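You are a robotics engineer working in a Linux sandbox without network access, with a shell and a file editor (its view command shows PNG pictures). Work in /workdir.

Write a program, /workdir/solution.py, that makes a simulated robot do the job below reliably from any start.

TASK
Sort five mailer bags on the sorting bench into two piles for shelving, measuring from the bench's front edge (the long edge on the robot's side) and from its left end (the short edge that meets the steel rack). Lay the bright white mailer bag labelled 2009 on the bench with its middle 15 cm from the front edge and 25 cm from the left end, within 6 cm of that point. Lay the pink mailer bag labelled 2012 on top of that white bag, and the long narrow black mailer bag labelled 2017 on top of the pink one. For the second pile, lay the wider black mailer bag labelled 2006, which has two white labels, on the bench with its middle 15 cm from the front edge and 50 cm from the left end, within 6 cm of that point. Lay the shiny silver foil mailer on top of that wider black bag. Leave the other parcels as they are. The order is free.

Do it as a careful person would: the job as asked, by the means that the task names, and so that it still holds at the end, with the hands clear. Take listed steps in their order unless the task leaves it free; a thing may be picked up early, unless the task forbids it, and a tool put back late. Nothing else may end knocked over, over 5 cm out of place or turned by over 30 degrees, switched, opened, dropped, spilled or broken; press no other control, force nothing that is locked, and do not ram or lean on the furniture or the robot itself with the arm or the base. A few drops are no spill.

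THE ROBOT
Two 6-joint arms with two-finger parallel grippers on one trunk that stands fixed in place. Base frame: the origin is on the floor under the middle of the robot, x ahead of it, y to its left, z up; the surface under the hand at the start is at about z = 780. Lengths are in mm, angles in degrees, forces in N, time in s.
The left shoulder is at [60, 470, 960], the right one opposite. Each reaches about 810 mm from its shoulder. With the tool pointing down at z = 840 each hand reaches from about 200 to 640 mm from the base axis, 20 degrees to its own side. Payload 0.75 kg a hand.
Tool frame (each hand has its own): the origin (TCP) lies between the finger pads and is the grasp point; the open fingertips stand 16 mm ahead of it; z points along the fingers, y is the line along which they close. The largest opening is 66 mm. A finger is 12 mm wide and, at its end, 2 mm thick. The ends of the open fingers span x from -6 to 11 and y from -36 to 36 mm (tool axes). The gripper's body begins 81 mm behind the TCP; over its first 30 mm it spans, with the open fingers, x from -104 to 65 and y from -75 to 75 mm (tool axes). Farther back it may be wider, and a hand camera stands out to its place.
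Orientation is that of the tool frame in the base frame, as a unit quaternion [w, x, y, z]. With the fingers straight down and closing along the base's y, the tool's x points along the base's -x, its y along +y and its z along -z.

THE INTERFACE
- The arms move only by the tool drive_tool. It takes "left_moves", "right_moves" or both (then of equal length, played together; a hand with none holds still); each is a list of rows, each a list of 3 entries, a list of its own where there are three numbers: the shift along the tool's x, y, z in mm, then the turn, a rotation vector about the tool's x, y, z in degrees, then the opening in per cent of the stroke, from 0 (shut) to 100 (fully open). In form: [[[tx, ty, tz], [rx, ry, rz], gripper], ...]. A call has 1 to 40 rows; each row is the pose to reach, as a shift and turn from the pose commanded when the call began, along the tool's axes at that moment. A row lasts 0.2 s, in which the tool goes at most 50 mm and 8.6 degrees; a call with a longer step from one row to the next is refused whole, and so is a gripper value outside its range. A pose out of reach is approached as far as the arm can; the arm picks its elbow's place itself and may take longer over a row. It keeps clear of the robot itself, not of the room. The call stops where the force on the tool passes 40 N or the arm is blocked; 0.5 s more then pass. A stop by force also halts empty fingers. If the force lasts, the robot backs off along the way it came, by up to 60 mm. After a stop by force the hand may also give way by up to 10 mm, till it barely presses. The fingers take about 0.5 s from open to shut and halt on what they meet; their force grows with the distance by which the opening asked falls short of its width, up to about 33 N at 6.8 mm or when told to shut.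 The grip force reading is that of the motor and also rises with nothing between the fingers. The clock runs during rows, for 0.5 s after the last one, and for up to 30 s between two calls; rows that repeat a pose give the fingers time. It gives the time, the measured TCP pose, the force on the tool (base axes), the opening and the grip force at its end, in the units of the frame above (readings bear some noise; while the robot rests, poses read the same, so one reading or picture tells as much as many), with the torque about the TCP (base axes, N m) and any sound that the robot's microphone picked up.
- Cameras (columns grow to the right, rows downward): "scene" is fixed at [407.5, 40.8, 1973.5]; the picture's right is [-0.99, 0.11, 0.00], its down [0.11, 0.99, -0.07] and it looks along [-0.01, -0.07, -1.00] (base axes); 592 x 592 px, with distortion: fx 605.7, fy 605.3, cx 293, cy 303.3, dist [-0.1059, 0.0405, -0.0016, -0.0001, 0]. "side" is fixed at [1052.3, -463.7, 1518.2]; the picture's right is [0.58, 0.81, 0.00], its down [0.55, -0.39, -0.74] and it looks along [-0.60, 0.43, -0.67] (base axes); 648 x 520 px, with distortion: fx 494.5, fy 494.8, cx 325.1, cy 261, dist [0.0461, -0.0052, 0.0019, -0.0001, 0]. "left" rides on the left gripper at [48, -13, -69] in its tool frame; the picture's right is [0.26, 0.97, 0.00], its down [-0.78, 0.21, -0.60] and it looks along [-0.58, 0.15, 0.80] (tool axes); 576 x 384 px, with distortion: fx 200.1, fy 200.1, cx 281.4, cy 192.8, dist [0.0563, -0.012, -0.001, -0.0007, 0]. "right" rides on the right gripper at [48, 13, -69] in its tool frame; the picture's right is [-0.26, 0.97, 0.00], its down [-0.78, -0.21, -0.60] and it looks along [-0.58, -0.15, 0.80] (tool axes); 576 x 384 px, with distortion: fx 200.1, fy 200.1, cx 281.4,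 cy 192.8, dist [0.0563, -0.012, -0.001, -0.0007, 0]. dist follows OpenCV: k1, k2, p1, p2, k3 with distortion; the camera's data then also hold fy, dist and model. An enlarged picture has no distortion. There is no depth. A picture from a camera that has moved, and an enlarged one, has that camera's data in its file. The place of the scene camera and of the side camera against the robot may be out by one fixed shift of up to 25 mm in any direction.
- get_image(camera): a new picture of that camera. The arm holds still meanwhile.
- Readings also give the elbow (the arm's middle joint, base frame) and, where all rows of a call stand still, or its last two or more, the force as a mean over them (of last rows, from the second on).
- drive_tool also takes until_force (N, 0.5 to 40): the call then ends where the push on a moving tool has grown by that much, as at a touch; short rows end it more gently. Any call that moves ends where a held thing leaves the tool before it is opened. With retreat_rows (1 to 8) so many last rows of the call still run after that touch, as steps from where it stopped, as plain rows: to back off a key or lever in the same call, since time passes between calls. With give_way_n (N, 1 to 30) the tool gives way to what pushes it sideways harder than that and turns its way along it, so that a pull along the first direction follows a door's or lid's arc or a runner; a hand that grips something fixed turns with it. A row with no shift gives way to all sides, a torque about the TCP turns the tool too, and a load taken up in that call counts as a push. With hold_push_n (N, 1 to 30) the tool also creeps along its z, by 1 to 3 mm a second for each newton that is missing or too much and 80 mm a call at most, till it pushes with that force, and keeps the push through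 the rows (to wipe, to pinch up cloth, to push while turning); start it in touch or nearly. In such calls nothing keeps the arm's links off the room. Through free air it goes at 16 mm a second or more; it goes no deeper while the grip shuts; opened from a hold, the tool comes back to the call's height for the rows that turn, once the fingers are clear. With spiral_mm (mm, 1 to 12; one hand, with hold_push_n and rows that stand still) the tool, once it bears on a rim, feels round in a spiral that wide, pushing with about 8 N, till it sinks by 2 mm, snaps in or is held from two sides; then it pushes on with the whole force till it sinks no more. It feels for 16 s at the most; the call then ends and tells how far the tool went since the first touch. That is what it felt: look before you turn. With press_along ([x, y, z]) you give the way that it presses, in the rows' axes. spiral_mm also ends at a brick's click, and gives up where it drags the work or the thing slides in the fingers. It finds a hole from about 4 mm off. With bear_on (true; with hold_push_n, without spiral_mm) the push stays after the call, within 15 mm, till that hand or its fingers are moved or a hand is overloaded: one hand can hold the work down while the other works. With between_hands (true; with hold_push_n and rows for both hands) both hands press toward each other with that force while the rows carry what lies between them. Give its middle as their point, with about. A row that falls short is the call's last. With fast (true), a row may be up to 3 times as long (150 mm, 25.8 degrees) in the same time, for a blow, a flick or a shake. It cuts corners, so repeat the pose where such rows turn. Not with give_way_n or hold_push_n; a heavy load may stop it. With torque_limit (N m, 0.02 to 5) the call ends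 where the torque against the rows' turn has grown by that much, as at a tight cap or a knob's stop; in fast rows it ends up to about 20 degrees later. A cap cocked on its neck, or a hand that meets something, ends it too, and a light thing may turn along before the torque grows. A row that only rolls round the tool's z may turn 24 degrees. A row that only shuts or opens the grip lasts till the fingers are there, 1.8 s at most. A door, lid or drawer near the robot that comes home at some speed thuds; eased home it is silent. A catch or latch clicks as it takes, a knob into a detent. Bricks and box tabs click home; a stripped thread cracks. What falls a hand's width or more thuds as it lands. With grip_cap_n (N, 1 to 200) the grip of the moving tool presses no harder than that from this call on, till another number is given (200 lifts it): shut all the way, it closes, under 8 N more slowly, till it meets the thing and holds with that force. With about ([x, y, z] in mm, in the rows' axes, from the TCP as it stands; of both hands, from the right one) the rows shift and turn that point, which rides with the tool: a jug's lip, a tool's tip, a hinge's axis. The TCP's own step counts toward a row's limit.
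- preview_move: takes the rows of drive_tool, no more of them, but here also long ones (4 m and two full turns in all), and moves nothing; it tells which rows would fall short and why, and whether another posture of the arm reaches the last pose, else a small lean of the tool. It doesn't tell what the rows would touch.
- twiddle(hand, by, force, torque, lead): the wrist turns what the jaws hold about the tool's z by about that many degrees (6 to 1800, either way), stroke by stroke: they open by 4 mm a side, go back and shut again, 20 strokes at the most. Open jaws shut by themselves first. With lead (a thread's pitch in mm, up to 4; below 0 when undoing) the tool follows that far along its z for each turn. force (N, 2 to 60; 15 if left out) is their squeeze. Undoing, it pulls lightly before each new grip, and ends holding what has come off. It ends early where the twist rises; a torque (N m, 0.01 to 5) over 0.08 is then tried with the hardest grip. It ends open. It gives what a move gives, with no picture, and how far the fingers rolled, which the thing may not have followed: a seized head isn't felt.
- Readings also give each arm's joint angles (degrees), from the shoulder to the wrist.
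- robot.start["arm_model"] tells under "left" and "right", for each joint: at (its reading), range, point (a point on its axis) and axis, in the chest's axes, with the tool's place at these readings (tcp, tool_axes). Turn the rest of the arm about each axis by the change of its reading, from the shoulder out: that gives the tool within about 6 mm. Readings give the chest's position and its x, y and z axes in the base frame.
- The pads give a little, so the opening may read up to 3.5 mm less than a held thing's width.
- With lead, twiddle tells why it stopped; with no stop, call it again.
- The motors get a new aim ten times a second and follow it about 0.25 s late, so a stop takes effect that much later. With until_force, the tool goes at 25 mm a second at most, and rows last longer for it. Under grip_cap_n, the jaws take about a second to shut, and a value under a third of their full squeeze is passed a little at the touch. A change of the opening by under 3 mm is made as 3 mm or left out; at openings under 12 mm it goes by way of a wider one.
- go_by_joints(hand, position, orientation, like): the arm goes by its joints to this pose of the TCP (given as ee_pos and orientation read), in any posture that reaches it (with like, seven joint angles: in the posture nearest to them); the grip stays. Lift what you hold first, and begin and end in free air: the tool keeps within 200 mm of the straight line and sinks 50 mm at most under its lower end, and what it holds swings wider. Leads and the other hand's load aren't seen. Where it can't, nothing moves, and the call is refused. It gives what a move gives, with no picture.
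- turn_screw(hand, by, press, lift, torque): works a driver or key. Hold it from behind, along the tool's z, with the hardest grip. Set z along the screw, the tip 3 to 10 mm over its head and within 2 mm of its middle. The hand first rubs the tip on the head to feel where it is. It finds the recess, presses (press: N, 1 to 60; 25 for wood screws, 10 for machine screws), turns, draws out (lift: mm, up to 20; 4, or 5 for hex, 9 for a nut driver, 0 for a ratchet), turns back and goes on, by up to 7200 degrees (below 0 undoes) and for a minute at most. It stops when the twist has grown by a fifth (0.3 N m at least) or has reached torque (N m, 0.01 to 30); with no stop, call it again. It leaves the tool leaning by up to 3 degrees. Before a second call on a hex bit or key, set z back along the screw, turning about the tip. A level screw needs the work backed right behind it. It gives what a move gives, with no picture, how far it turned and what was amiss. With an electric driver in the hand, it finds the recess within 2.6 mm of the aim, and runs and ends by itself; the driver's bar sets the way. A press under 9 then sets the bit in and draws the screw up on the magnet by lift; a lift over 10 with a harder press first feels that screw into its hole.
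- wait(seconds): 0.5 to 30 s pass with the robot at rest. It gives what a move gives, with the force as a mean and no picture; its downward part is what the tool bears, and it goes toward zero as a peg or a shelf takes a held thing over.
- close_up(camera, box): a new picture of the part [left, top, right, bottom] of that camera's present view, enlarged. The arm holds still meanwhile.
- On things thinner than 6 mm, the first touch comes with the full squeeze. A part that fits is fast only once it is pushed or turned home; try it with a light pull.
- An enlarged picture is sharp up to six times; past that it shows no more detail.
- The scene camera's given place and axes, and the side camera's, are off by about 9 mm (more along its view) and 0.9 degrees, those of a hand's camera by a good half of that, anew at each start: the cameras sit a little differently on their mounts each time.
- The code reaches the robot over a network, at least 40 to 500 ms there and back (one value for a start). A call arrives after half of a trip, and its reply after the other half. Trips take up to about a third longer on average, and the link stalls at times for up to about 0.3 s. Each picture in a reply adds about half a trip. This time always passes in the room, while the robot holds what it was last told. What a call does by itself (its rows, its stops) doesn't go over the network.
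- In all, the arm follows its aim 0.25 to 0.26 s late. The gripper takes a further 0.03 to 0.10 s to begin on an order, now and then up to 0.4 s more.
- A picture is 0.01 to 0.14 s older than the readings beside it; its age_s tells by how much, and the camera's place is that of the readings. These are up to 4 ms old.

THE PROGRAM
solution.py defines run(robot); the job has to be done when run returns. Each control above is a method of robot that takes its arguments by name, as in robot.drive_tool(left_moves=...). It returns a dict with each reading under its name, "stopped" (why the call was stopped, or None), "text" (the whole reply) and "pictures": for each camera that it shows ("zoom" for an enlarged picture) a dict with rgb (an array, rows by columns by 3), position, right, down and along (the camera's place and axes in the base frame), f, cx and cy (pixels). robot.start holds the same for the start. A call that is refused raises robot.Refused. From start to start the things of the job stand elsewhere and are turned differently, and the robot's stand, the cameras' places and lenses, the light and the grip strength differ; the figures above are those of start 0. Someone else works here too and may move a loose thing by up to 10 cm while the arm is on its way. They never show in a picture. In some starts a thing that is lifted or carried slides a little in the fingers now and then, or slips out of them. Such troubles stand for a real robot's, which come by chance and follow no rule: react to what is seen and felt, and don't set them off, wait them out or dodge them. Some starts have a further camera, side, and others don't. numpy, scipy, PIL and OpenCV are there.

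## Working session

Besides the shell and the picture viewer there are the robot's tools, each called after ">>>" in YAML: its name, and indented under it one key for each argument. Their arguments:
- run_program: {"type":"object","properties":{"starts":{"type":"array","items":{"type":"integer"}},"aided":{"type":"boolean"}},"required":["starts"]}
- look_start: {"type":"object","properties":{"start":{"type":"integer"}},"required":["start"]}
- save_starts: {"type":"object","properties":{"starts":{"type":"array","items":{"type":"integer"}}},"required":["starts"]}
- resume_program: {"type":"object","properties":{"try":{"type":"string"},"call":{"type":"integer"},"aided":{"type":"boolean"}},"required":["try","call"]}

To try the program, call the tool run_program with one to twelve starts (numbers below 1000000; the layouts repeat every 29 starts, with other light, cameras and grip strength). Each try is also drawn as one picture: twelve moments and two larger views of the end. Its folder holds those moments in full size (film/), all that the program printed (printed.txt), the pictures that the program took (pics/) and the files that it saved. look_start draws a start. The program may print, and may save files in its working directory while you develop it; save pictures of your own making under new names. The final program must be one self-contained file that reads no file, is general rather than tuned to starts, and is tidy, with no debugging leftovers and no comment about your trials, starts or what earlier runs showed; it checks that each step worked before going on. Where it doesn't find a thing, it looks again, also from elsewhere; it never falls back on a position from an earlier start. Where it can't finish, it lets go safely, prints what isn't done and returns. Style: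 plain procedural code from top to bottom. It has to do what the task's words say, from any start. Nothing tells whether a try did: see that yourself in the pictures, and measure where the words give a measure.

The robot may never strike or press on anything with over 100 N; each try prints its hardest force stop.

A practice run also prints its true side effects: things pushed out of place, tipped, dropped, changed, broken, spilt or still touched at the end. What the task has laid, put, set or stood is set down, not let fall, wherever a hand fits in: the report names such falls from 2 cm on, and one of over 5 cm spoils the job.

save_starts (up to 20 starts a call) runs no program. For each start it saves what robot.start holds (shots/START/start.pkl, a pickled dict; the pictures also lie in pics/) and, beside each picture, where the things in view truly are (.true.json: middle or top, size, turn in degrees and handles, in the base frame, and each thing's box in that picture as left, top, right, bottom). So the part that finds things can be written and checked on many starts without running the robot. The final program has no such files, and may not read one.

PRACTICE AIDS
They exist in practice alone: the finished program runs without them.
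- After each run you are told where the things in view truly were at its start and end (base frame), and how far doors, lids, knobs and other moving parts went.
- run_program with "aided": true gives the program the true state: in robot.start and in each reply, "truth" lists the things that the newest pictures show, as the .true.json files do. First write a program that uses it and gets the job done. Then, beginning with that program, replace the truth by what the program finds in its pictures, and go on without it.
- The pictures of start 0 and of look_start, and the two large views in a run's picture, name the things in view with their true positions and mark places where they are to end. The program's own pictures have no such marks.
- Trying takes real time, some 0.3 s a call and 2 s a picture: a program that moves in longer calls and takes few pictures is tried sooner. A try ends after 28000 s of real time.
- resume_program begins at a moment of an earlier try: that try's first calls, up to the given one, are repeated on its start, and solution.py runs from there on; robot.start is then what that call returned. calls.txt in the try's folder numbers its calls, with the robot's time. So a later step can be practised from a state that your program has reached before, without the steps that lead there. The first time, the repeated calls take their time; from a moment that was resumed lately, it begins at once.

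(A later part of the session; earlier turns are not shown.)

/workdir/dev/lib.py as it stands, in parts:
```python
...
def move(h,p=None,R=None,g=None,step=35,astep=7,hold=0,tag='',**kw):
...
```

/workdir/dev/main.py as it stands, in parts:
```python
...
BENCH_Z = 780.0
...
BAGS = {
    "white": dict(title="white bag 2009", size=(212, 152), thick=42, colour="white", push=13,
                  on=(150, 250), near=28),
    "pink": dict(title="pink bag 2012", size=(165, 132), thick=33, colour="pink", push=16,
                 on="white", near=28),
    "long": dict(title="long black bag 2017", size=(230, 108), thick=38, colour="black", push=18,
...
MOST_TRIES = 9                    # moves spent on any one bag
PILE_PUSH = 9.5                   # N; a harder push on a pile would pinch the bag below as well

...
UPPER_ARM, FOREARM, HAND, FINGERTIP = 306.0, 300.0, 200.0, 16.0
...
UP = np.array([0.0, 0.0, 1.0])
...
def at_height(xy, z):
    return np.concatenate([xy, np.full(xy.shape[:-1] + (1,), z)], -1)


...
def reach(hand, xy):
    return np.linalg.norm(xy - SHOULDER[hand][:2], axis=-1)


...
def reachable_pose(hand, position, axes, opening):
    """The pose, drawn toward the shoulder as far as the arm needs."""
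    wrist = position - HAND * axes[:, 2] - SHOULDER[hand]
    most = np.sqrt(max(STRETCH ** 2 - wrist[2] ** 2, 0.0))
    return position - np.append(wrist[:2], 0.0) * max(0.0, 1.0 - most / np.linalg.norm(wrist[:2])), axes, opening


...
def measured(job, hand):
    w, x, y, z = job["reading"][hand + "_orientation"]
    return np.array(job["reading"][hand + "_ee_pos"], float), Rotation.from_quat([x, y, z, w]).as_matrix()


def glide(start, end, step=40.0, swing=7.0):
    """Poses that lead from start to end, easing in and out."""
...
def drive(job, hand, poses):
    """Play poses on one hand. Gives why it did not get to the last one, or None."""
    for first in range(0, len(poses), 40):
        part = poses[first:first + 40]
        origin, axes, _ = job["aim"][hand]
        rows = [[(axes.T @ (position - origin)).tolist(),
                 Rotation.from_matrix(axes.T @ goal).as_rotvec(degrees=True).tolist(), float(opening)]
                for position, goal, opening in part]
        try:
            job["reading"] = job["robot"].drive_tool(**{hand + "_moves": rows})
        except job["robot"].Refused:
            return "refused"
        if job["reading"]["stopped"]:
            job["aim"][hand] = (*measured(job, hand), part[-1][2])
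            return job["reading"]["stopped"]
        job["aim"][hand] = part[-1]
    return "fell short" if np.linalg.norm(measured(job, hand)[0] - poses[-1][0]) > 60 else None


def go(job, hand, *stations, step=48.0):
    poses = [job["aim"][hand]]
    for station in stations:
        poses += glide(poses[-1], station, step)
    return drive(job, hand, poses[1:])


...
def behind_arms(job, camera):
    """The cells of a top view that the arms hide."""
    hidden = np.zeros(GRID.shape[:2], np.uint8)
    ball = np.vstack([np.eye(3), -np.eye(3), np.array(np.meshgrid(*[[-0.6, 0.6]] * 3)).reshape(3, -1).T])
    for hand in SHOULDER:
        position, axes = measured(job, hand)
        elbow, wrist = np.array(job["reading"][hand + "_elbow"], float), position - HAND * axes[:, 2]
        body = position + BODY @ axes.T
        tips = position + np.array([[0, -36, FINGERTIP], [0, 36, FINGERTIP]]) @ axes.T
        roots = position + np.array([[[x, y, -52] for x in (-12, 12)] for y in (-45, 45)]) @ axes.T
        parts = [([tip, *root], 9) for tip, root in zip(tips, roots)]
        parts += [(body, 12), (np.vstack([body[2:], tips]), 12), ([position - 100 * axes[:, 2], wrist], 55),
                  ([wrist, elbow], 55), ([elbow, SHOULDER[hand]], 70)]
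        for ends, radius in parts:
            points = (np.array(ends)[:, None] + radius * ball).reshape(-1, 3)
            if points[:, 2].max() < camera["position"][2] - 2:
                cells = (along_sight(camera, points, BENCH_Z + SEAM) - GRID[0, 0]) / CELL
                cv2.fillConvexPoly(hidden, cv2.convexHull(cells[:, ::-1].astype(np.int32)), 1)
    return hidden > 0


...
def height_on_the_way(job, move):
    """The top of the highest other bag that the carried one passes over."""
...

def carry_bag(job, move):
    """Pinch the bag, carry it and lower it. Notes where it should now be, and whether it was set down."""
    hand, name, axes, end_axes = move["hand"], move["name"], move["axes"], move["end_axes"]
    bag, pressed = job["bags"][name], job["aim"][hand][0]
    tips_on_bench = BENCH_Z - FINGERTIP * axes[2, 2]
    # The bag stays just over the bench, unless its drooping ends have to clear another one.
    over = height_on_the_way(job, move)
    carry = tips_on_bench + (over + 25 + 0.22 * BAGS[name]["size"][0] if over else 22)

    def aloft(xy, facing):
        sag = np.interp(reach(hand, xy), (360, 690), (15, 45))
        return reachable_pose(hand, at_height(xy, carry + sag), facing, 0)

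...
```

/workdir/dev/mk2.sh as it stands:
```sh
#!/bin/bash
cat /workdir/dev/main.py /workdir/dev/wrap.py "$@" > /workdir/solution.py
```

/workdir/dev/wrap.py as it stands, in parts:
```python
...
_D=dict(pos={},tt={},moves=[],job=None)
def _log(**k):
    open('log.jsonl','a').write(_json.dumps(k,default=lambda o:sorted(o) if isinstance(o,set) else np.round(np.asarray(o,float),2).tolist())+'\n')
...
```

>>> run_program:
  starts: [1025,1027,1013,1018,1021,1031,1022,1015,1012,1026,1028,1029]
  aided: true

```text
start 1025: the program ran to its end; ended at 270 s after 132 calls; force stops 0; side effects: none; picture: runs/031_start1025/film.png
truly, at the start (base frame, mm): mailer bag middle [622.0, 278.0, 807.0], turned -90.0 degrees; sorting bench front top [365.0, -450.0, 780.0], turned -90.0 degrees; mailer bag middle [618.0, 68.0, 800.0], turned -90.0 degrees; mailer bag middle [616.0, -124.0, 805.0], turned 0.0 degrees; mailer bag middle [379.0, -265.0, 803.0], turned 4.0 degrees; foil mailer middle [601.0, -290.0, 799.0], turned 0.0 degrees; parcel box middle [600.0, -475.0, 815.0], turned -84.0 degrees
truly, at the end (base frame, mm): mailer bag middle [622.0, 278.0, 807.0], turned -90.0 degrees; sorting bench front top [365.0, -450.0, 780.0], turned -90.0 degrees; mailer bag middle [618.0, 68.0, 800.0], turned -90.0 degrees; mailer bag middle [376.0, -36.0, 796.0]; mailer bag middle [379.0, -265.0, 803.0], turned 4.0 degrees; foil mailer middle [601.0, -290.0, 799.0], turned 0.0 degrees; parcel box middle [610.0, -615.0, 810.0], turned -94.0 degrees; parcel box middle [600.0, -475.0, 815.0], turned -84.0 degrees
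........!... | real 987

start 1027: the program ran to its end; ended at 264 s after 130 calls; force stops 0; side effects: none; picture: runs/031_start1027/film.png
truly, at the start (base frame, mm): mailer bag middle [616.0, 297.0, 807.0], turned 87.0 degrees; sorting bench front top [365.0, -450.0, 780.0], turned -90.0 degrees; mailer bag middle [618.0, 68.0, 800.0], turned -90.0 degrees; mailer bag middle [561.0, -108.0, 805.0], turned -176.0 degrees; mailer bag middle [379.0, -301.0, 803.0], turned 0.0 degrees; foil mailer middle [601.0, -290.0, 799.0], turned 0.0 degrees; parcel box middle [600.0, -475.0, 815.0], turned -84.0 degrees
truly, at the end (base frame, mm): mailer bag middle [616.0, 297.0, 807.0], turned 87.0 degrees; sorting bench front top [365.0, -450.0, 780.0], turned -90.0 degrees; mailer bag middle [598.0, 93.0, 800.0], turned -121.0 degrees; mailer bag middle [377.0, 146.0, 796.0]; mailer bag middle [379.0, -301.0, 803.0], turned 0.0 degrees; foil mailer middle [601.0, -290.0, 799.0], turned 0.0 degrees; parcel box middle [610.0, -615.0, 810.0], turned -94.0 degrees; parcel box middle [600.0, -475.0, 815.0], turned -84.0 degrees
......!..... | real 970

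start 1013: the program ran to its end; ended at 255 s after 130 calls; force stops 0; side effects: none; picture: runs/031_start1013/film.png
truly, at the start (base frame, mm): mailer bag middle [622.0, 278.0, 807.0], turned -90.0 degrees; sorting bench front top [365.0, -450.0, 780.0], turned -90.0 degrees; mailer bag middle [618.0, 68.0, 800.0], turned -90.0 degrees; mailer bag middle [616.0, -124.0, 805.0], turned 0.0 degrees; mailer bag middle [379.0, -301.0, 803.0], turned 0.0 degrees; foil mailer middle [622.0, -286.0, 799.0], turned -172.0 degrees; parcel box middle [740.0, 680.0, 1179.0], turned -92.0 degrees
truly, at the end (base frame, mm): mailer bag middle [622.0, 278.0, 807.0], turned -90.0 degrees; sorting bench front top [365.0, -450.0, 780.0], turned -90.0 degrees; mailer bag middle [615.0, 70.0, 800.0], turned -93.0 degrees; mailer bag middle [378.0, -34.0, 797.0]; mailer bag middle [379.0, -301.0, 803.0], turned 0.0 degrees; foil mailer middle [622.0, -286.0, 799.0], turned -172.0 degrees; parcel box middle [610.0, -615.0, 810.0], turned -94.0 degrees; parcel box middle [600.0, -475.0, 815.0], turned -84.0 degrees
............ | real 972

start 1018: the program ran to its end; ended at 272 s after 128 calls; force stops 0; side effects: none; picture: runs/031_start1018/film.png
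truly, at the start (base frame, mm): mailer bag middle [622.0, 278.0, 807.0], turned -90.0 degrees; sorting bench front top [365.0, -450.0, 780.0], turned -90.0 degrees; mailer bag middle [633.0, 82.0, 800.0], turned 99.0 degrees; mailer bag middle [616.0, -124.0, 805.0], turned 0.0 degrees; mailer bag middle [379.0, -301.0, 803.0], turned 0.0 degrees; foil mailer middle [602.0, -302.0, 799.0], turned 174.0 degrees; parcel box middle [600.0, -475.0, 815.0], turned -84.0 degrees; parcel box middle [740.0, 680.0, 1179.0], turned -92.0 degrees
truly, at the end (base frame, mm): mailer bag middle [622.0, 278.0, 807.0], turned -90.0 degrees; sorting bench front top [365.0, -450.0, 780.0], turned -90.0 degrees; mailer bag middle [633.0, 82.0, 800.0], turned 99.0 degrees; mailer bag middle [382.0, -35.0, 797.0]; mailer bag middle [379.0, -301.0, 803.0], turned 0.0 degrees; foil mailer middle [602.0, -302.0, 799.0], turned 174.0 degrees; parcel box middle [610.0, -615.0, 810.0], turned -94.0 degrees; parcel box middle [600.0, -475.0, 815.0], turned -84.0 degrees
............ | real 1008

start 1021: the program ran to its end; ended at 328 s after 140 calls; force stops 1, the hardest at 40 N; side effects: none; picture: runs/031_start1021/film.png
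truly, at the start (base frame, mm): mailer bag middle [598.0, 289.0, 807.0], turned 103.0 degrees; sorting bench front top [365.0, -450.0, 780.0], turned -90.0 degrees; mailer bag middle [631.0, 55.0, 800.0], turned 1.0 degrees; mailer bag middle [677.0, -136.0, 805.0], turned -180.0 degrees; mailer bag middle [379.0, -301.0, 803.0], turned 0.0 degrees; foil mailer middle [623.0, -304.0, 799.0], turned 178.0 degrees; parcel box middle [740.0, 680.0, 1179.0], turned -92.0 degrees
truly, at the end (base frame, mm): mailer bag middle [598.0, 289.0, 807.0], turned 103.0 degrees; sorting bench front top [365.0, -450.0, 780.0], turned -90.0 degrees; mailer bag middle [631.0, 55.0, 800.0], turned 1.0 degrees; mailer bag middle [384.0, -55.0, 796.0]; mailer bag middle [379.0, -301.0, 803.0], turned 0.0 degrees; foil mailer middle [623.0, -304.0, 799.0], turned 178.0 degrees; parcel box middle [610.0, -615.0, 810.0], turned -94.0 degrees; parcel box middle [600.0, -475.0, 815.0], turned -84.0 degrees
!!!......... | real 1232

start 1031: the program ran to its end; ended at 308 s after 133 calls; force stops 0; side effects: none; picture: runs/031_start1031/film.png
truly, at the start (base frame, mm): mailer bag middle [572.0, 278.0, 807.0], turned -90.0 degrees; sorting bench front top [315.0, -450.0, 780.0], turned -90.0 degrees; mailer bag middle [568.0, 68.0, 800.0], turned -90.0 degrees; mailer bag middle [583.0, -126.0, 805.0], turned -172.0 degrees; mailer bag middle [329.0, -301.0, 803.0], turned 0.0 degrees; foil mailer middle [562.0, -282.0, 799.0], turned 1.0 degrees; parcel box middle [690.0, 680.0, 1179.0], turned -92.0 degrees
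truly, at the end (base frame, mm): mailer bag middle [572.0, 278.0, 807.0], turned -90.0 degrees; sorting bench front top [315.0, -450.0, 780.0], turned -90.0 degrees; mailer bag middle [568.0, 68.0, 800.0], turned -90.0 degrees; mailer bag middle [330.0, -8.0, 796.0]; mailer bag middle [329.0, -301.0, 803.0], turned 0.0 degrees; foil mailer middle [562.0, -282.0, 799.0], turned 1.0 degrees; parcel box middle [560.0, -615.0, 810.0], turned -94.0 degrees; parcel box middle [550.0, -475.0, 815.0], turned -84.0 degrees
!........... | real 1158

start 1022: the program ran to its end; ended at 266 s after 134 calls; force stops 0; side effects: none; picture: runs/031_start1022/film.png
truly, at the start (base frame, mm): mailer bag middle [562.0, 342.0, 807.0], turned 97.0 degrees; sorting bench front top [315.0, -400.0, 780.0], turned -90.0 degrees; mailer bag middle [580.0, 125.0, 800.0], turned 5.0 degrees; mailer bag middle [566.0, -74.0, 805.0], turned 0.0 degrees; mailer bag middle [329.0, -251.0, 803.0], turned 0.0 degrees; foil mailer middle [542.0, -243.0, 799.0], turned -5.0 degrees; parcel box middle [690.0, 730.0, 1179.0], turned -92.0 degrees; parcel box middle [550.0, -425.0, 815.0], turned -84.0 degrees
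truly, at the end (base frame, mm): mailer bag middle [562.0, 342.0, 807.0], turned 97.0 degrees; sorting bench front top [315.0, -400.0, 780.0], turned -90.0 degrees; mailer bag middle [567.0, 141.0, 800.0], turned -20.0 degrees; mailer bag middle [323.0, 43.0, 796.0]; mailer bag middle [329.0, -251.0, 803.0], turned 0.0 degrees; foil mailer middle [542.0, -243.0, 799.0], turned -5.0 degrees; parcel box middle [560.0, -565.0, 810.0], turned -94.0 degrees; parcel box middle [550.0, -425.0, 815.0], turned -84.0 degrees
...!........ | real 1021

start 1015: the program ran to its end; ended at 280 s after 131 calls; force stops 0; side effects: none; picture: runs/031_start1015/film.png
truly, at the start (base frame, mm): mailer bag middle [625.0, 263.0, 807.0], turned 90.0 degrees; sorting bench front top [365.0, -450.0, 780.0], turned -90.0 degrees; mailer bag middle [618.0, 68.0, 800.0], turned -90.0 degrees; mailer bag middle [665.0, -131.0, 805.0], turned -179.0 degrees; mailer bag middle [379.0, -301.0, 803.0], turned 0.0 degrees; foil mailer middle [599.0, -306.0, 799.0], turned -10.0 degrees; parcel box middle [740.0, 680.0, 1179.0], turned -92.0 degrees
truly, at the end (base frame, mm): mailer bag middle [625.0, 263.0, 807.0], turned 90.0 degrees; sorting bench front top [365.0, -450.0, 780.0], turned -90.0 degrees; mailer bag middle [618.0, 68.0, 800.0], turned -90.0 degrees; mailer bag middle [392.0, -27.0, 797.0]; mailer bag middle [379.0, -301.0, 803.0], turned 0.0 degrees; foil mailer middle [599.0, -306.0, 799.0], turned -10.0 degrees; parcel box middle [610.0, -615.0, 810.0], turned -94.0 degrees; parcel box middle [600.0, -475.0, 815.0], turned -84.0 degrees
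............ | real 1055

start 1012: the program ran to its end; ended at 269 s after 130 calls; force stops 0; side effects: none; picture: runs/031_start1012/film.png
truly, at the start (base frame, mm): mailer bag middle [603.0, 294.0, 807.0], turned -99.0 degrees; sorting bench front top [365.0, -450.0, 780.0], turned -90.0 degrees; mailer bag middle [618.0, 68.0, 800.0], turned -90.0 degrees; mailer bag middle [616.0, -124.0, 805.0], turned 0.0 degrees; mailer bag middle [368.0, -298.0, 803.0], turned -173.0 degrees; foil mailer middle [634.0, -272.0, 799.0], turned -176.0 degrees; parcel box middle [740.0, 680.0, 1179.0], turned -92.0 degrees
truly, at the end (base frame, mm): mailer bag middle [603.0, 294.0, 807.0], turned -99.0 degrees; sorting bench front top [365.0, -450.0, 780.0], turned -90.0 degrees; mailer bag middle [618.0, 68.0, 800.0], turned -90.0 degrees; mailer bag middle [380.0, 143.0, 797.0]; mailer bag middle [368.0, -298.0, 803.0], turned -173.0 degrees; foil mailer middle [634.0, -272.0, 799.0], turned -176.0 degrees; parcel box middle [610.0, -615.0, 810.0], turned -94.0 degrees; parcel box middle [600.0, -475.0, 815.0], turned -84.0 degrees
...!........ | real 982

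start 1026: the program ran to its end; ended at 270 s after 128 calls; force stops 7, the hardest at 40 N; side effects: none; picture: runs/031_start1026/film.png
truly, at the start (base frame, mm): mailer bag middle [622.0, 285.0, 807.0], turned 91.0 degrees; sorting bench front top [365.0, -450.0, 780.0], turned -90.0 degrees; mailer bag middle [633.0, 75.0, 800.0], turned -88.0 degrees; mailer bag middle [680.0, -124.0, 805.0], turned -169.0 degrees; mailer bag middle [393.0, -296.0, 803.0], turned 176.0 degrees; foil mailer middle [601.0, -290.0, 799.0], turned 0.0 degrees; parcel box middle [740.0, 680.0, 1179.0], turned -92.0 degrees; parcel box middle [600.0, -475.0, 815.0], turned -84.0 degrees
truly, at the end (base frame, mm): mailer bag middle [622.0, 285.0, 807.0], turned 91.0 degrees; sorting bench front top [365.0, -450.0, 780.0], turned -90.0 degrees; mailer bag middle [633.0, 75.0, 800.0], turned -88.0 degrees; mailer bag middle [388.0, 159.0, 796.0]; mailer bag middle [393.0, -296.0, 803.0], turned 176.0 degrees; foil mailer middle [601.0, -290.0, 799.0], turned 0.0 degrees; parcel box middle [610.0, -615.0, 810.0], turned -94.0 degrees; parcel box middle [600.0, -475.0, 815.0], turned -84.0 degrees
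!!..!.!....! | real 886

start 1028: the program ran to its end; ended at 292 s after 131 calls; force stops 2, the hardest at 40 N; side effects: none; picture: runs/031_start1028/film.png
truly, at the start (base frame, mm): mailer bag middle [622.0, 278.0, 807.0], turned -90.0 degrees; sorting bench front top [365.0, -450.0, 780.0], turned -90.0 degrees; mailer bag middle [608.0, 76.0, 800.0], turned 87.0 degrees; mailer bag middle [613.0, -140.0, 805.0], turned 175.0 degrees; mailer bag middle [379.0, -301.0, 803.0], turned 0.0 degrees; foil mailer middle [601.0, -290.0, 799.0], turned 0.0 degrees; parcel box middle [600.0, -475.0, 815.0], turned -84.0 degrees; parcel box middle [740.0, 680.0, 1179.0], turned -92.0 degrees
truly, at the end (base frame, mm): mailer bag middle [622.0, 278.0, 807.0], turned -90.0 degrees; sorting bench front top [365.0, -450.0, 780.0], turned -90.0 degrees; mailer bag middle [608.0, 76.0, 800.0], turned 87.0 degrees; mailer bag middle [376.0, -25.0, 797.0]; mailer bag middle [379.0, -301.0, 803.0], turned 0.0 degrees; foil mailer middle [601.0, -290.0, 799.0], turned 0.0 degrees; parcel box middle [610.0, -615.0, 810.0], turned -94.0 degrees; parcel box middle [600.0, -475.0, 815.0], turned -84.0 degrees
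!.......!!.. | real 1056

start 1029: the program ran to its end; ended at 284 s after 129 calls; force stops 0; side effects: none; picture: runs/031_start1029/film.png
truly, at the start (base frame, mm): mailer bag middle [553.0, 329.0, 807.0], turned -81.0 degrees; sorting bench front top [315.0, -400.0, 780.0], turned -90.0 degrees; mailer bag middle [577.0, 117.0, 800.0], turned 83.0 degrees; mailer bag middle [552.0, -59.0, 805.0], turned 6.0 degrees; mailer bag middle [329.0, -251.0, 803.0], turned 0.0 degrees; foil mailer middle [551.0, -240.0, 799.0], turned 0.0 degrees; parcel box middle [550.0, -425.0, 815.0], turned -84.0 degrees
truly, at the end (base frame, mm): mailer bag middle [553.0, 329.0, 807.0], turned -81.0 degrees; sorting bench front top [315.0, -400.0, 780.0], turned -90.0 degrees; mailer bag middle [577.0, 117.0, 800.0], turned 83.0 degrees; mailer bag middle [327.0, 32.0, 796.0]; mailer bag middle [329.0, -251.0, 803.0], turned 0.0 degrees; foil mailer middle [551.0, -240.0, 799.0], turned 0.0 degrees; parcel box middle [560.0, -565.0, 810.0], turned -94.0 degrees; parcel box middle [550.0, -425.0, 815.0], turned -84.0 degrees
............ | real 1023
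```

```bash
cd /workdir; python dev/vb.py '031_*' v; python - <<'E'
import json,glob,numpy as np
D=np.array([e['drift'] for f in glob.glob('/workdir/runs/031_*/log.jsonl') for e in map(json.loads,open(f)) if e['ev']=='var'])
print(np.percentile(D,(5,50,95),axis=0).round().tolist())
E
```

```text
{"knead": 1, "rise": 5}            n 36 stops 5 F 20 z 19 thin [0.   0.13 0.19] slip [0. 0. 0.]
{"push": 12}                       n 36 stops 0 F 13 z 20 thin [0.17 0.25 0.28] slip [0.03 0.08 0.11]
{"rise": 10}                       n 36 stops 1 F 20 z 19 thin [0.06 0.2  0.23] slip [0.03 0.03 0.09]
{}                                 n 36 stops 1 F 20 z 19 thin [0.17 0.29 0.31] slip [0.03 0.03 0.06]
test op -2..3                      n  7 stops 0 F 16 z 20 thin [1. 1. 1.] slip [0.43 0.57 0.71] hang [-107.  -38.]
test op 3..5                       n 26 stops 0 F 18 z 18 thin [0.27 0.42 0.46] slip [0. 0. 0.] hang [-12.  -6.]
test op 5..6.5                     n 34 stops 0 F 18 z 19 thin [0.   0.03 0.09] slip [0. 0. 0.] hang [-12.  -7.]
test op 6.5..8                     n 50 stops 0 F 19 z 19 thin [0.   0.14 0.14] slip [0.   0.   0.02] hang [-15.  -9.]
test op 8..30                      n 20 stops 0 F 18 z 19 thin [0.  0.2 0.3] slip [0.   0.05 0.15] hang [-17. -13.]
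k 0..1                             n 12 stops 1 F 17 z 19 thin [0.36 0.73 0.82] slip [0.09 0.18 0.27]
k 1..3                             n 24 stops 1 F 18 z 20 thin [0.   0.26 0.35] slip [0.   0.04 0.09]
k 3..6                             n 36 stops 1 F 18 z 19 thin [0.03 0.14 0.14] slip [0.03 0.03 0.06]
k 6..20                            n 72 stops 4 F 18 z 19 thin [0.13 0.16 0.19] slip [0.01 0.01 0.03]
1012 4>2>2 6>1>1 7>6>7 !>!>! 7>7>6 5>6>6 5>5>5 6>6>6 4>4>4 6>4>4 4>4>3 5>5>4
1013 2>2>1 8>7>7 8>8>8 7>7>7 7>7>7 8>8>8 4>4>4 4>3>3 4>4>4 3>3>3 4>4>4 6>6>6
1015 5>2>1 7>1>1 7>6>7 8>2>2 8>8>8 6>5>5 4>4>4 7>6>6 6>6>4 5>4>4 3>3>3 6>6>6
1018 7>6>5 8>8>8 6>6>6 7>7>7 7>7>7 8>8>7 8>7>7 7>6>6 8>8>8 6>6>7 6>6>6 8>7>7
1021 F 11>!>! 9>6>! 9>9>9 6>6>6 7>7>7 6>6>6 6>6>6 6>6>6 8>4>5 5>5>4 6>6>6
1022 8>4>1 8>7>7 7>8>7 8>1>! 6>6>6 6>6>6 4>5>5 4>4>4 7>7>7 7>4>4 6>6>6 4>4>4
1025 2>1>2 9>9>8 7>7>7 8>8>8 8>8>8 6>6>6 7>7>7 9>9>9 1>1>! 7>7>7 7>7>7 6>6>6
1026 !>!>! F 6>4>3 8>2>1 F 8>1>0 F 8>7>7 6>5>5 7>7>7 4>4>6 F
1027 7>2>2 9>7>8 8>8>8 6>7>7 7>7>7 8>8>8 !>!>! 8>6>5 4>4>4 5>4>4 7>7>7 4>4>4
1028 1>!>! 7>6>7 8>7>7 7>7>6 7>7>7 6>6>6 4>4>4 8>8>8 F F 5>5>5 4>4>4
1029 5>5>5 7>3>2 7>2>1 7>7>7 8>8>9 7>7>7 7>9>7 6>6>6 7>7>8 8>7>8 6>6>6 6>6>6
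1031 8>0>! 9>2>1 7>8>8 7>8>7 5>5>4 5>5>5 6>6>6 4>4>4 4>5>5 5>4>4 6>7>4 4>4>4
[[[-5.0, -17.0, -56.0], [-4.0, 1.0, -32.0]], [[-2.0, 2.0, -17.0], [-3.0, 3.0, -18.0]], [[0.0, 5.0, -4.0], [-0.0, 5.0, -4.0]]]
```

```bash
cd /workdir; python - <<'E'
import json,glob,numpy as np
A=[]
for f in sorted(glob.glob('/workdir/runs/031_*/log.jsonl')):
    E=[json.loads(l) for l in open(f)]; last=None; 
    for i,e in enumerate(E):
        if e['ev']=='var':
            D=[x for x in E[:i] if x['ev']=='drive']; e['rest']=D[-1]['bag']['centre'][2]-780; e['run']=f[14:27]; A.append(e)
for k in range(12):
    L=[e for e in A if e['k']==k and len(e['S'])>2]
    print(k,len(L),'pressed bz %.1f z %.1f F %.0f rest %.1f hang1 %.0f hang2 %.0f op1 %.1f g %.0f'%(np.mean([e['S'][0]['bag'][2]-780 for e in L]),np.mean([e['S'][0]['p'][2]-780 for e in L]),np.mean([e['S'][0]['F'][2] for e in L]),np.mean([e['rest'] for e in L]),np.median([e['S'][1]['bag'][2]-e['S'][1]['p'][2] for e in L]),np.median([e['S'][2]['bag'][2]-e['S'][2]['p'][2] for e in L]),np.median([e['S'][1]['op'] for e in L]),np.median([e['S'][1]['g'] for e in L])), 'testz %.0f'%np.median([e['S'][1]['p'][2]-780 for e in L]))
for e in A:
    if e['k']==0: print(e['run'],e['V'],[s['op'] for s in e['S'][1:]],'F%.0f z%.0f bz%.0f'%(e['S'][0]['F'][2],e['S'][0]['p'][2]-780,e['S'][0]['bag'][2]-780),e['lean'],round(e['rel']),np.round(np.array(e['S'][0]['p'][:2])-e['S'][0]['bag'][:2]))
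E
ls runs/031_start1015/film
```

```text
0 10 pressed bz 17.5 z 19.1 F 17 rest 16.4 hang1 -17 hang2 -28 op1 5.0 g 26 testz 119
1 11 pressed bz 16.8 z 20.0 F 18 rest 15.9 hang1 -13 hang2 -18 op1 8.1 g 26 testz 114
2 12 pressed bz 16.5 z 19.4 F 17 rest 15.9 hang1 -10 hang2 -13 op1 7.1 g 24 testz 120
3 11 pressed bz 16.4 z 19.2 F 19 rest 16.2 hang1 -11 hang2 -12 op1 7.3 g 24 testz 116
4 11 pressed bz 16.6 z 19.0 F 16 rest 16.2 hang1 -9 hang2 -12 op1 7.2 g 22 testz 121
5 12 pressed bz 16.2 z 19.0 F 20 rest 16.1 hang1 -6 hang2 -8 op1 6.7 g 21 testz 115
6 10 pressed bz 16.3 z 18.7 F 18 rest 16.6 hang1 -7 hang2 -10 op1 5.5 g 23 testz 120
7 12 pressed bz 16.4 z 18.4 F 20 rest 16.4 hang1 -6 hang2 -8 op1 6.6 g 25 testz 115
8 11 pressed bz 16.7 z 19.7 F 16 rest 16.5 hang1 -9 hang2 -11 op1 6.0 g 30 testz 120
9 11 pressed bz 16.7 z 18.9 F 19 rest 16.7 hang1 -7 hang2 -9 op1 6.3 g 20 testz 115
10 12 pressed bz 16.9 z 18.6 F 18 rest 16.6 hang1 -6 hang2 -6 op1 5.6 g 25 testz 120
11 11 pressed bz 16.6 z 18.6 F 19 rest 16.5 hang1 -4 hang2 -6 op1 5.6 g 21 testz 115
031_start1012 {} [4.2, 1.7, 1.7] F16 z18 bz17 0 -2 [2. 4.]
031_start1013 {} [1.8, 1.6, 0.8] F18 z19 bz19 0 0 [-6.  1.]
031_start1015 {'push': 12} [4.8, 1.6, 0.8] F11 z18 bz17 0 -3 [-16.  10.]
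031_start1018 {} [7.0, 6.3, 5.2] F18 z21 bz18 3 -3 [ 5. -7.]
031_start1021 {'knead': 1, 'rise': 5} [33.6] F16 z18 bz17 3 0 [ 1. -2.]
031_start1022 {'knead': 1, 'rise': 5} [8.1, 4.4, 0.7] F21 z21 bz19 0 2 [ 5. -4.]
031_start1025 {'rise': 10} [1.9, 0.8, 1.9] F18 z17 bz18 0 3 [-5.  2.]
031_start1026 {'rise': 10} [0.0] F21 z20 bz17 0 -2 [ 2. -9.]
031_start1027 {'rise': 10} [7.0, 2.0, 1.6] F16 z17 bz17 0 -5 [7. 2.]
031_start1028 {'push': 12} [1.1, 0.0] F12 z21 bz17 0 -5 [-5. -7.]
031_start1029 {'knead': 1, 'rise': 5} [5.3, 5.3, 5.3] F16 z18 bz15 36 -17 [-42.  41.]
031_start1031 {'rise': 10} [7.8, 0.0, 0.0] F20 z19 bz18 0 -6 [ 4. -7.]
00_0s.png
01_7s.png
02_23s.png
03_43s.png
04_63s.png
05_83s.png
06_104s.png
07_127s.png
08_161s.png
09_194s.png
10_250s.png
11_280s.png
```

View /workdir/runs/031_start1015/film.png

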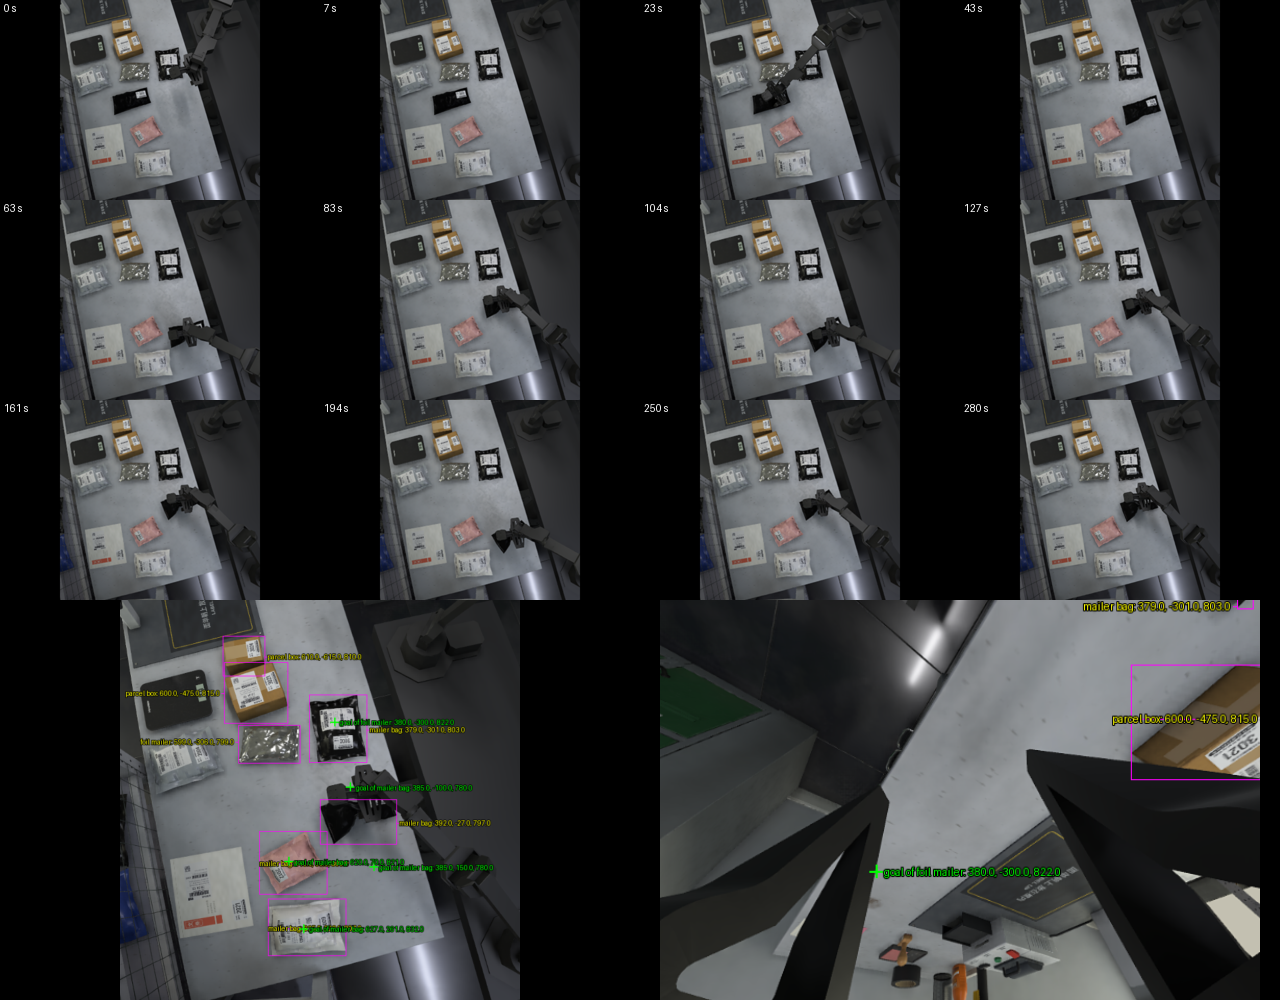

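```bash
cd /workdir; python - <<'E'
import json,glob,numpy as np,collections
A=[]
for f in sorted(glob.glob('/workdir/runs/031_*/log.jsonl')):
    E=[json.loads(l) for l in open(f)]
    for i,e in enumerate(E):
        if e['ev']=='var':
            e['run']=f[14:27]; A.append(e)
            if e['tr'] and 'force' in e['tr']: print(e['run'],e['k'],e['V'],e['tr'][11:17],e['S'][0]['F'],e['S'][1]['F'],'aim',e['aimz']-780,'z',e['S'][0]['p'][2]-780,e['S'][0]['p'][:2])
G=collections.defaultdict(list)
for e in A:
    if len(e['S'])>2: G[json.dumps(e['V']),0 if e['k']==0 else 1 if e['k']<4 else 2].append(e['S'][2]['bag'][2]-e['S'][2]['p'][2])
for k,v in sorted(G.items()): print(k,np.round(sorted(v)).astype(int).tolist())
print('aim',np.percentile([e['aimz']-780 for e in A],(5,50,95)))
E
```

```text
031_start1021 0 {'knead': 1, 'rise': 5} row 12 [0.1, 2.6, 15.5] [-10.7, 14.7, 1.0] aim 4.97807255607313 z 18.299999999999955 [393.2, -16.7]
031_start1026 1 {'knead': 1, 'rise': 5} row 12 [1.4, -2.8, 16.8] [-5.8, 9.2, -0.2] aim 5.681293487945027 z 17.899999999999977 [348.8, 22.5]
031_start1026 4 {'knead': 1, 'rise': 5} row 1  [-1.7, 3.3, 18.6] [-6.9, 8.7, 0.2] aim 4.803013449522155 z 19.700000000000045 [382.5, -47.3]
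031_start1026 6 {} row 1  [-1.4, 0.8, 20.5] [-0.9, -0.2, 2.6] aim 6.9085319224524255 z 18.399999999999977 [390.3, 140.3]
031_start1026 11 {'knead': 1, 'rise': 5} row 12 [0.7, -1.4, 18.6] [-1.4, 0.5, 1.2] aim 7.104486419034174 z 19.0 [384.6, 145.0]
031_start1028 8 {'rise': 10} row 2  [-3.0, 4.4, 21.3] [5.0, -9.7, 1.1] aim 4.803013449522155 z 18.299999999999955 [376.1, -37.4]
031_start1028 9 {'knead': 1, 'rise': 5} row 1  [-0.5, -1.5, 22.3] [6.6, -12.2, 0.4] aim 4.912350325892362 z 17.700000000000045 [372.3, -38.5]
('{"knead": 1, "rise": 5}', 0) [-31, -22]
('{"knead": 1, "rise": 5}', 1) [-26, -26, -15, -14, -10, -10, -9, -8]
('{"knead": 1, "rise": 5}', 2) [-13, -11, -9, -9, -9, -8, -8, -8, -7, -7, -7, -7, -6, -6, -6, -5, -5, -4, -3, -3, -2]
('{"push": 12}', 0) [-125, -32]
('{"push": 12}', 1) [-72, -22, -18, -13, -13, -13, -10, -9, -4]
('{"push": 12}', 2) [-39, -22, -18, -13, -12, -12, -12, -12, -12, -11, -9, -9, -8, -8, -8, -7, -7, -7, -6, -6, -4, -3, -3, -1]
('{"rise": 10}', 0) [-38, -31, -25]
('{"rise": 10}', 1) [-45, -31, -21, -18, -15, -14, -14, -12]
('{"rise": 10}', 2) [-25, -18, -17, -16, -15, -14, -14, -13, -13, -13, -13, -12, -12, -12, -11, -9, -8, -8, -8, -6, -6, -6, -6]
('{}', 0) [-24, -19, -11]
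('{}', 1) [-32, -26, -25, -22, -14, -13, -10, -6, -5]
('{}', 2) [-18, -14, -12, -11, -9, -9, -9, -8, -8, -7, -7, -7, -6, -6, -6, -6, -6, -6, -6, -4, -3, -1]
aim [ 4.80301345  7.08364376 17.96973498]
```

```bash
cd /workdir; cp dev/main.py dev/main_027.py; python - <<'E'
s=open('dev/main.py').read()
a=s.index("def carry_bag(job, move):"); b=s.index("    position, axes = measured(job, hand)\n    job[\"order\"]")
new='''def aloft(hand, xy, axes, height):
    """The pose that holds the shut fingertips this high over the bench. The arm sags more when far out."""
    sag = np.interp(reach(hand, xy), (360, 690), (15, 45))
    return reachable_pose(hand, at_height(xy, BENCH_Z - FINGERTIP * axes[2, 2] + height + sag), axes, 0)


def shutting(pressed, axes):
    """Poses that shut the fingers as the push eases. Rows that stood still would each wait for the fingers."""
    return [(pressed + rise * UP, axes, 0) for rise in (2, 4, 5)]


def take_firm_hold(job, move):
    """Pinch the bag and try its weight, till a thick fold stays between the fingers. Gives any trouble."""
    hand, axes, pressed = move["hand"], move["axes"], job["aim"][move["hand"]][0]
    shut = shutting(pressed, axes)
    # Each tug leaves more of a fold in the film, so the next pinch takes a deeper hold.
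    for tug in range(MOST_TUGS):
        raised = aloft(hand, move["pinch"], axes, TUG_HEIGHT if tug < LEAST_TUGS else 70)
        trouble = drive(job, hand, shut + glide(shut[-1], raised))
        if tug == MOST_TUGS - 1 or not trouble and tug >= LEAST_TUGS and job["reading"][hand + "_opening"] > FIRM_FOLD:
            return trouble
        down, clear = (pressed + 14 * UP, axes, 0), (pressed + 45 * UP, axes, 100)
        poses = glide(job["aim"][hand], down, 30.0) + [(pressed + rise * UP, axes, 60) for rise in (18, 20, 22)]
        trouble = drive(job, hand, poses + glide(poses[-1], clear) + glide(clear, (pressed, axes, 100), 22.0))
        if trouble:
            go(job, hand, clear, (pressed, axes, 100), step=22.0)


def carry_bag(job, move):
    """Pinch the bag, carry it and lower it. Notes where it should now be, and whether it was set down."""
    hand, name, axes, end_axes = move["hand"], move["name"], move["axes"], move["end_axes"]
    bag = job["bags"][name]
    tips_on_bench = BENCH_Z - FINGERTIP * axes[2, 2]
    # The bag stays just over the bench, unless its drooping ends have to clear another one.
    over = height_on_the_way(job, move)
    height = over + 25 + 0.22 * BAGS[name]["size"][0] if over else 22
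    lifted, arrived = aloft(hand, move["pinch"], axes, height), aloft(hand, move["place"], end_axes, height)
    lowered = (at_height(move["place"], tips_on_bench + move["level"] + 6), end_axes, 0)

    if over and bag["level"] < 15:
        trouble, poses = take_firm_hold(job, move), [job["aim"][hand]]
    else:
        trouble, poses = None, shutting(job["aim"][hand][0], axes)
    # The rest is one call, since the film creeps out of the fingers with time.
    poses += glide(poses[-1], lifted) + glide(lifted, arrived) + glide(arrived, lowered, 30.0)
    # Once the bag is down, the aim comes back up just enough to take the arm's push off it.
    poses += [(lowered[0] + rise * UP, end_axes, 0) for rise in (0, 9, 18)]
    trouble = trouble or drive(job, hand, poses)

'''
s=s[:a]+new+s[b:]
s=s.replace('''PILE_PUSH = 9.5''','''LEAST_TUGS, MOST_TUGS = 2, 6      # pinches spent on the hold of a bag that is to be lifted high
TUG_HEIGHT = 45
FIRM_FOLD = 4.0                   # a thinner fold than this soon creeps out of the fingers
PILE_PUSH = 9.5''')
# a row out of reach ends the call, so the aim is then what was reached
old='''        job["aim"][hand] = part[-1]
    return "fell short" if np.linalg.norm(measured(job, hand)[0] - poses[-1][0]) > 60 else None
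'''
new='''        job["aim"][hand] = part[-1]
    return "fell short" if np.linalg.norm(measured(job, hand)[0] - poses[-1][0]) > 60 else None
'''
open('dev/main.py','w').write(s)
E
cat > dev/var1.py <<'E'

_run0=_run
def _run(robot):
    global LEAST_TUGS,TUG_HEIGHT
    v=int(round(robot.start['left_ee_pos'][0]*10))%3
    LEAST_TUGS,TUG_HEIGHT=[(2,45),(3,0),(2,45)][v]
    _D['moves'].append(f'V{LEAST_TUGS},{TUG_HEIGHT}'); _log(ev='variant',v=[LEAST_TUGS,TUG_HEIGHT])
    _run0(robot)
E
python - <<'E'
import json
for l in open('/workdir/runs/027_start1027/log.jsonl'):
    e=json.loads(l)
    if e['ev']=='drive' and e['n'] in(14,15,16): print(e)
E
grep -n "" runs/027_start1027/calls.txt | sed -n 12,18p; dev/mk2.sh dev/var1.py
```

```text
{'ev': 'drive', 'n': 14, 't': 27.6, 'h': 'right', 'rows': 25, 'g': 100.0, 'p': [423.0, 37.7, 969.9], 'F': [-5.2, -12.7, -0.8], 'op': 66.0, 'j': [62.4, 59.0, 0.0, 15.3, -25.8, 92.2, 59.0], 'stop': None, 'bag': None, 'text': ['right hand out of reach, approached as far as the arm can: row 19 (row 19: the arm is stretched; short by 6.0 mm and 0.0 degrees)', "right joints allow a turn about the tool's z of: [110.0, -230.0]"]}
{'ev': 'drive', 'n': 15, 't': 28.5, 'h': 'right', 'rows': 19, 'g': 100.0, 'p': [423.5, 37.7, 969.5], 'F': [3.0, 3.6, 2.1], 'op': 66.0, 'j': [62.4, 59.4, 0.0, 14.6, -26.0, 92.4, 58.9], 'stop': None, 'bag': None, 'text': ['right hand out of reach, approached as far as the arm can: row 1 (row 1: the arm is stretched; short by 22.0 mm and 0.0 degrees)', "right joints allow a turn about the tool's z of: [110.0, -230.0]"]}
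{'ev': 'drive', 'n': 16, 't': 29.5, 'h': 'right', 'rows': 2, 'g': 100.0, 'p': [423.7, 37.6, 969.3], 'F': [2.3, 4.4, 3.2], 'op': 66.0, 'j': [62.4, 59.4, 0.0, 14.7, -26.0, 92.4, 58.9], 'stop': None, 'bag': None, 'text': ["right joints allow a turn about the tool's z of: [110.0, -230.0]"]}
12:12 22.4 s drive_tool
13:13 23.2 s go_by_joints
14:14 27.6 s drive_tool
15:15 28.5 s drive_tool
16:16 29.5 s drive_tool
17:17 32.5 s go_by_joints
18:18 32.6 s get_image
```

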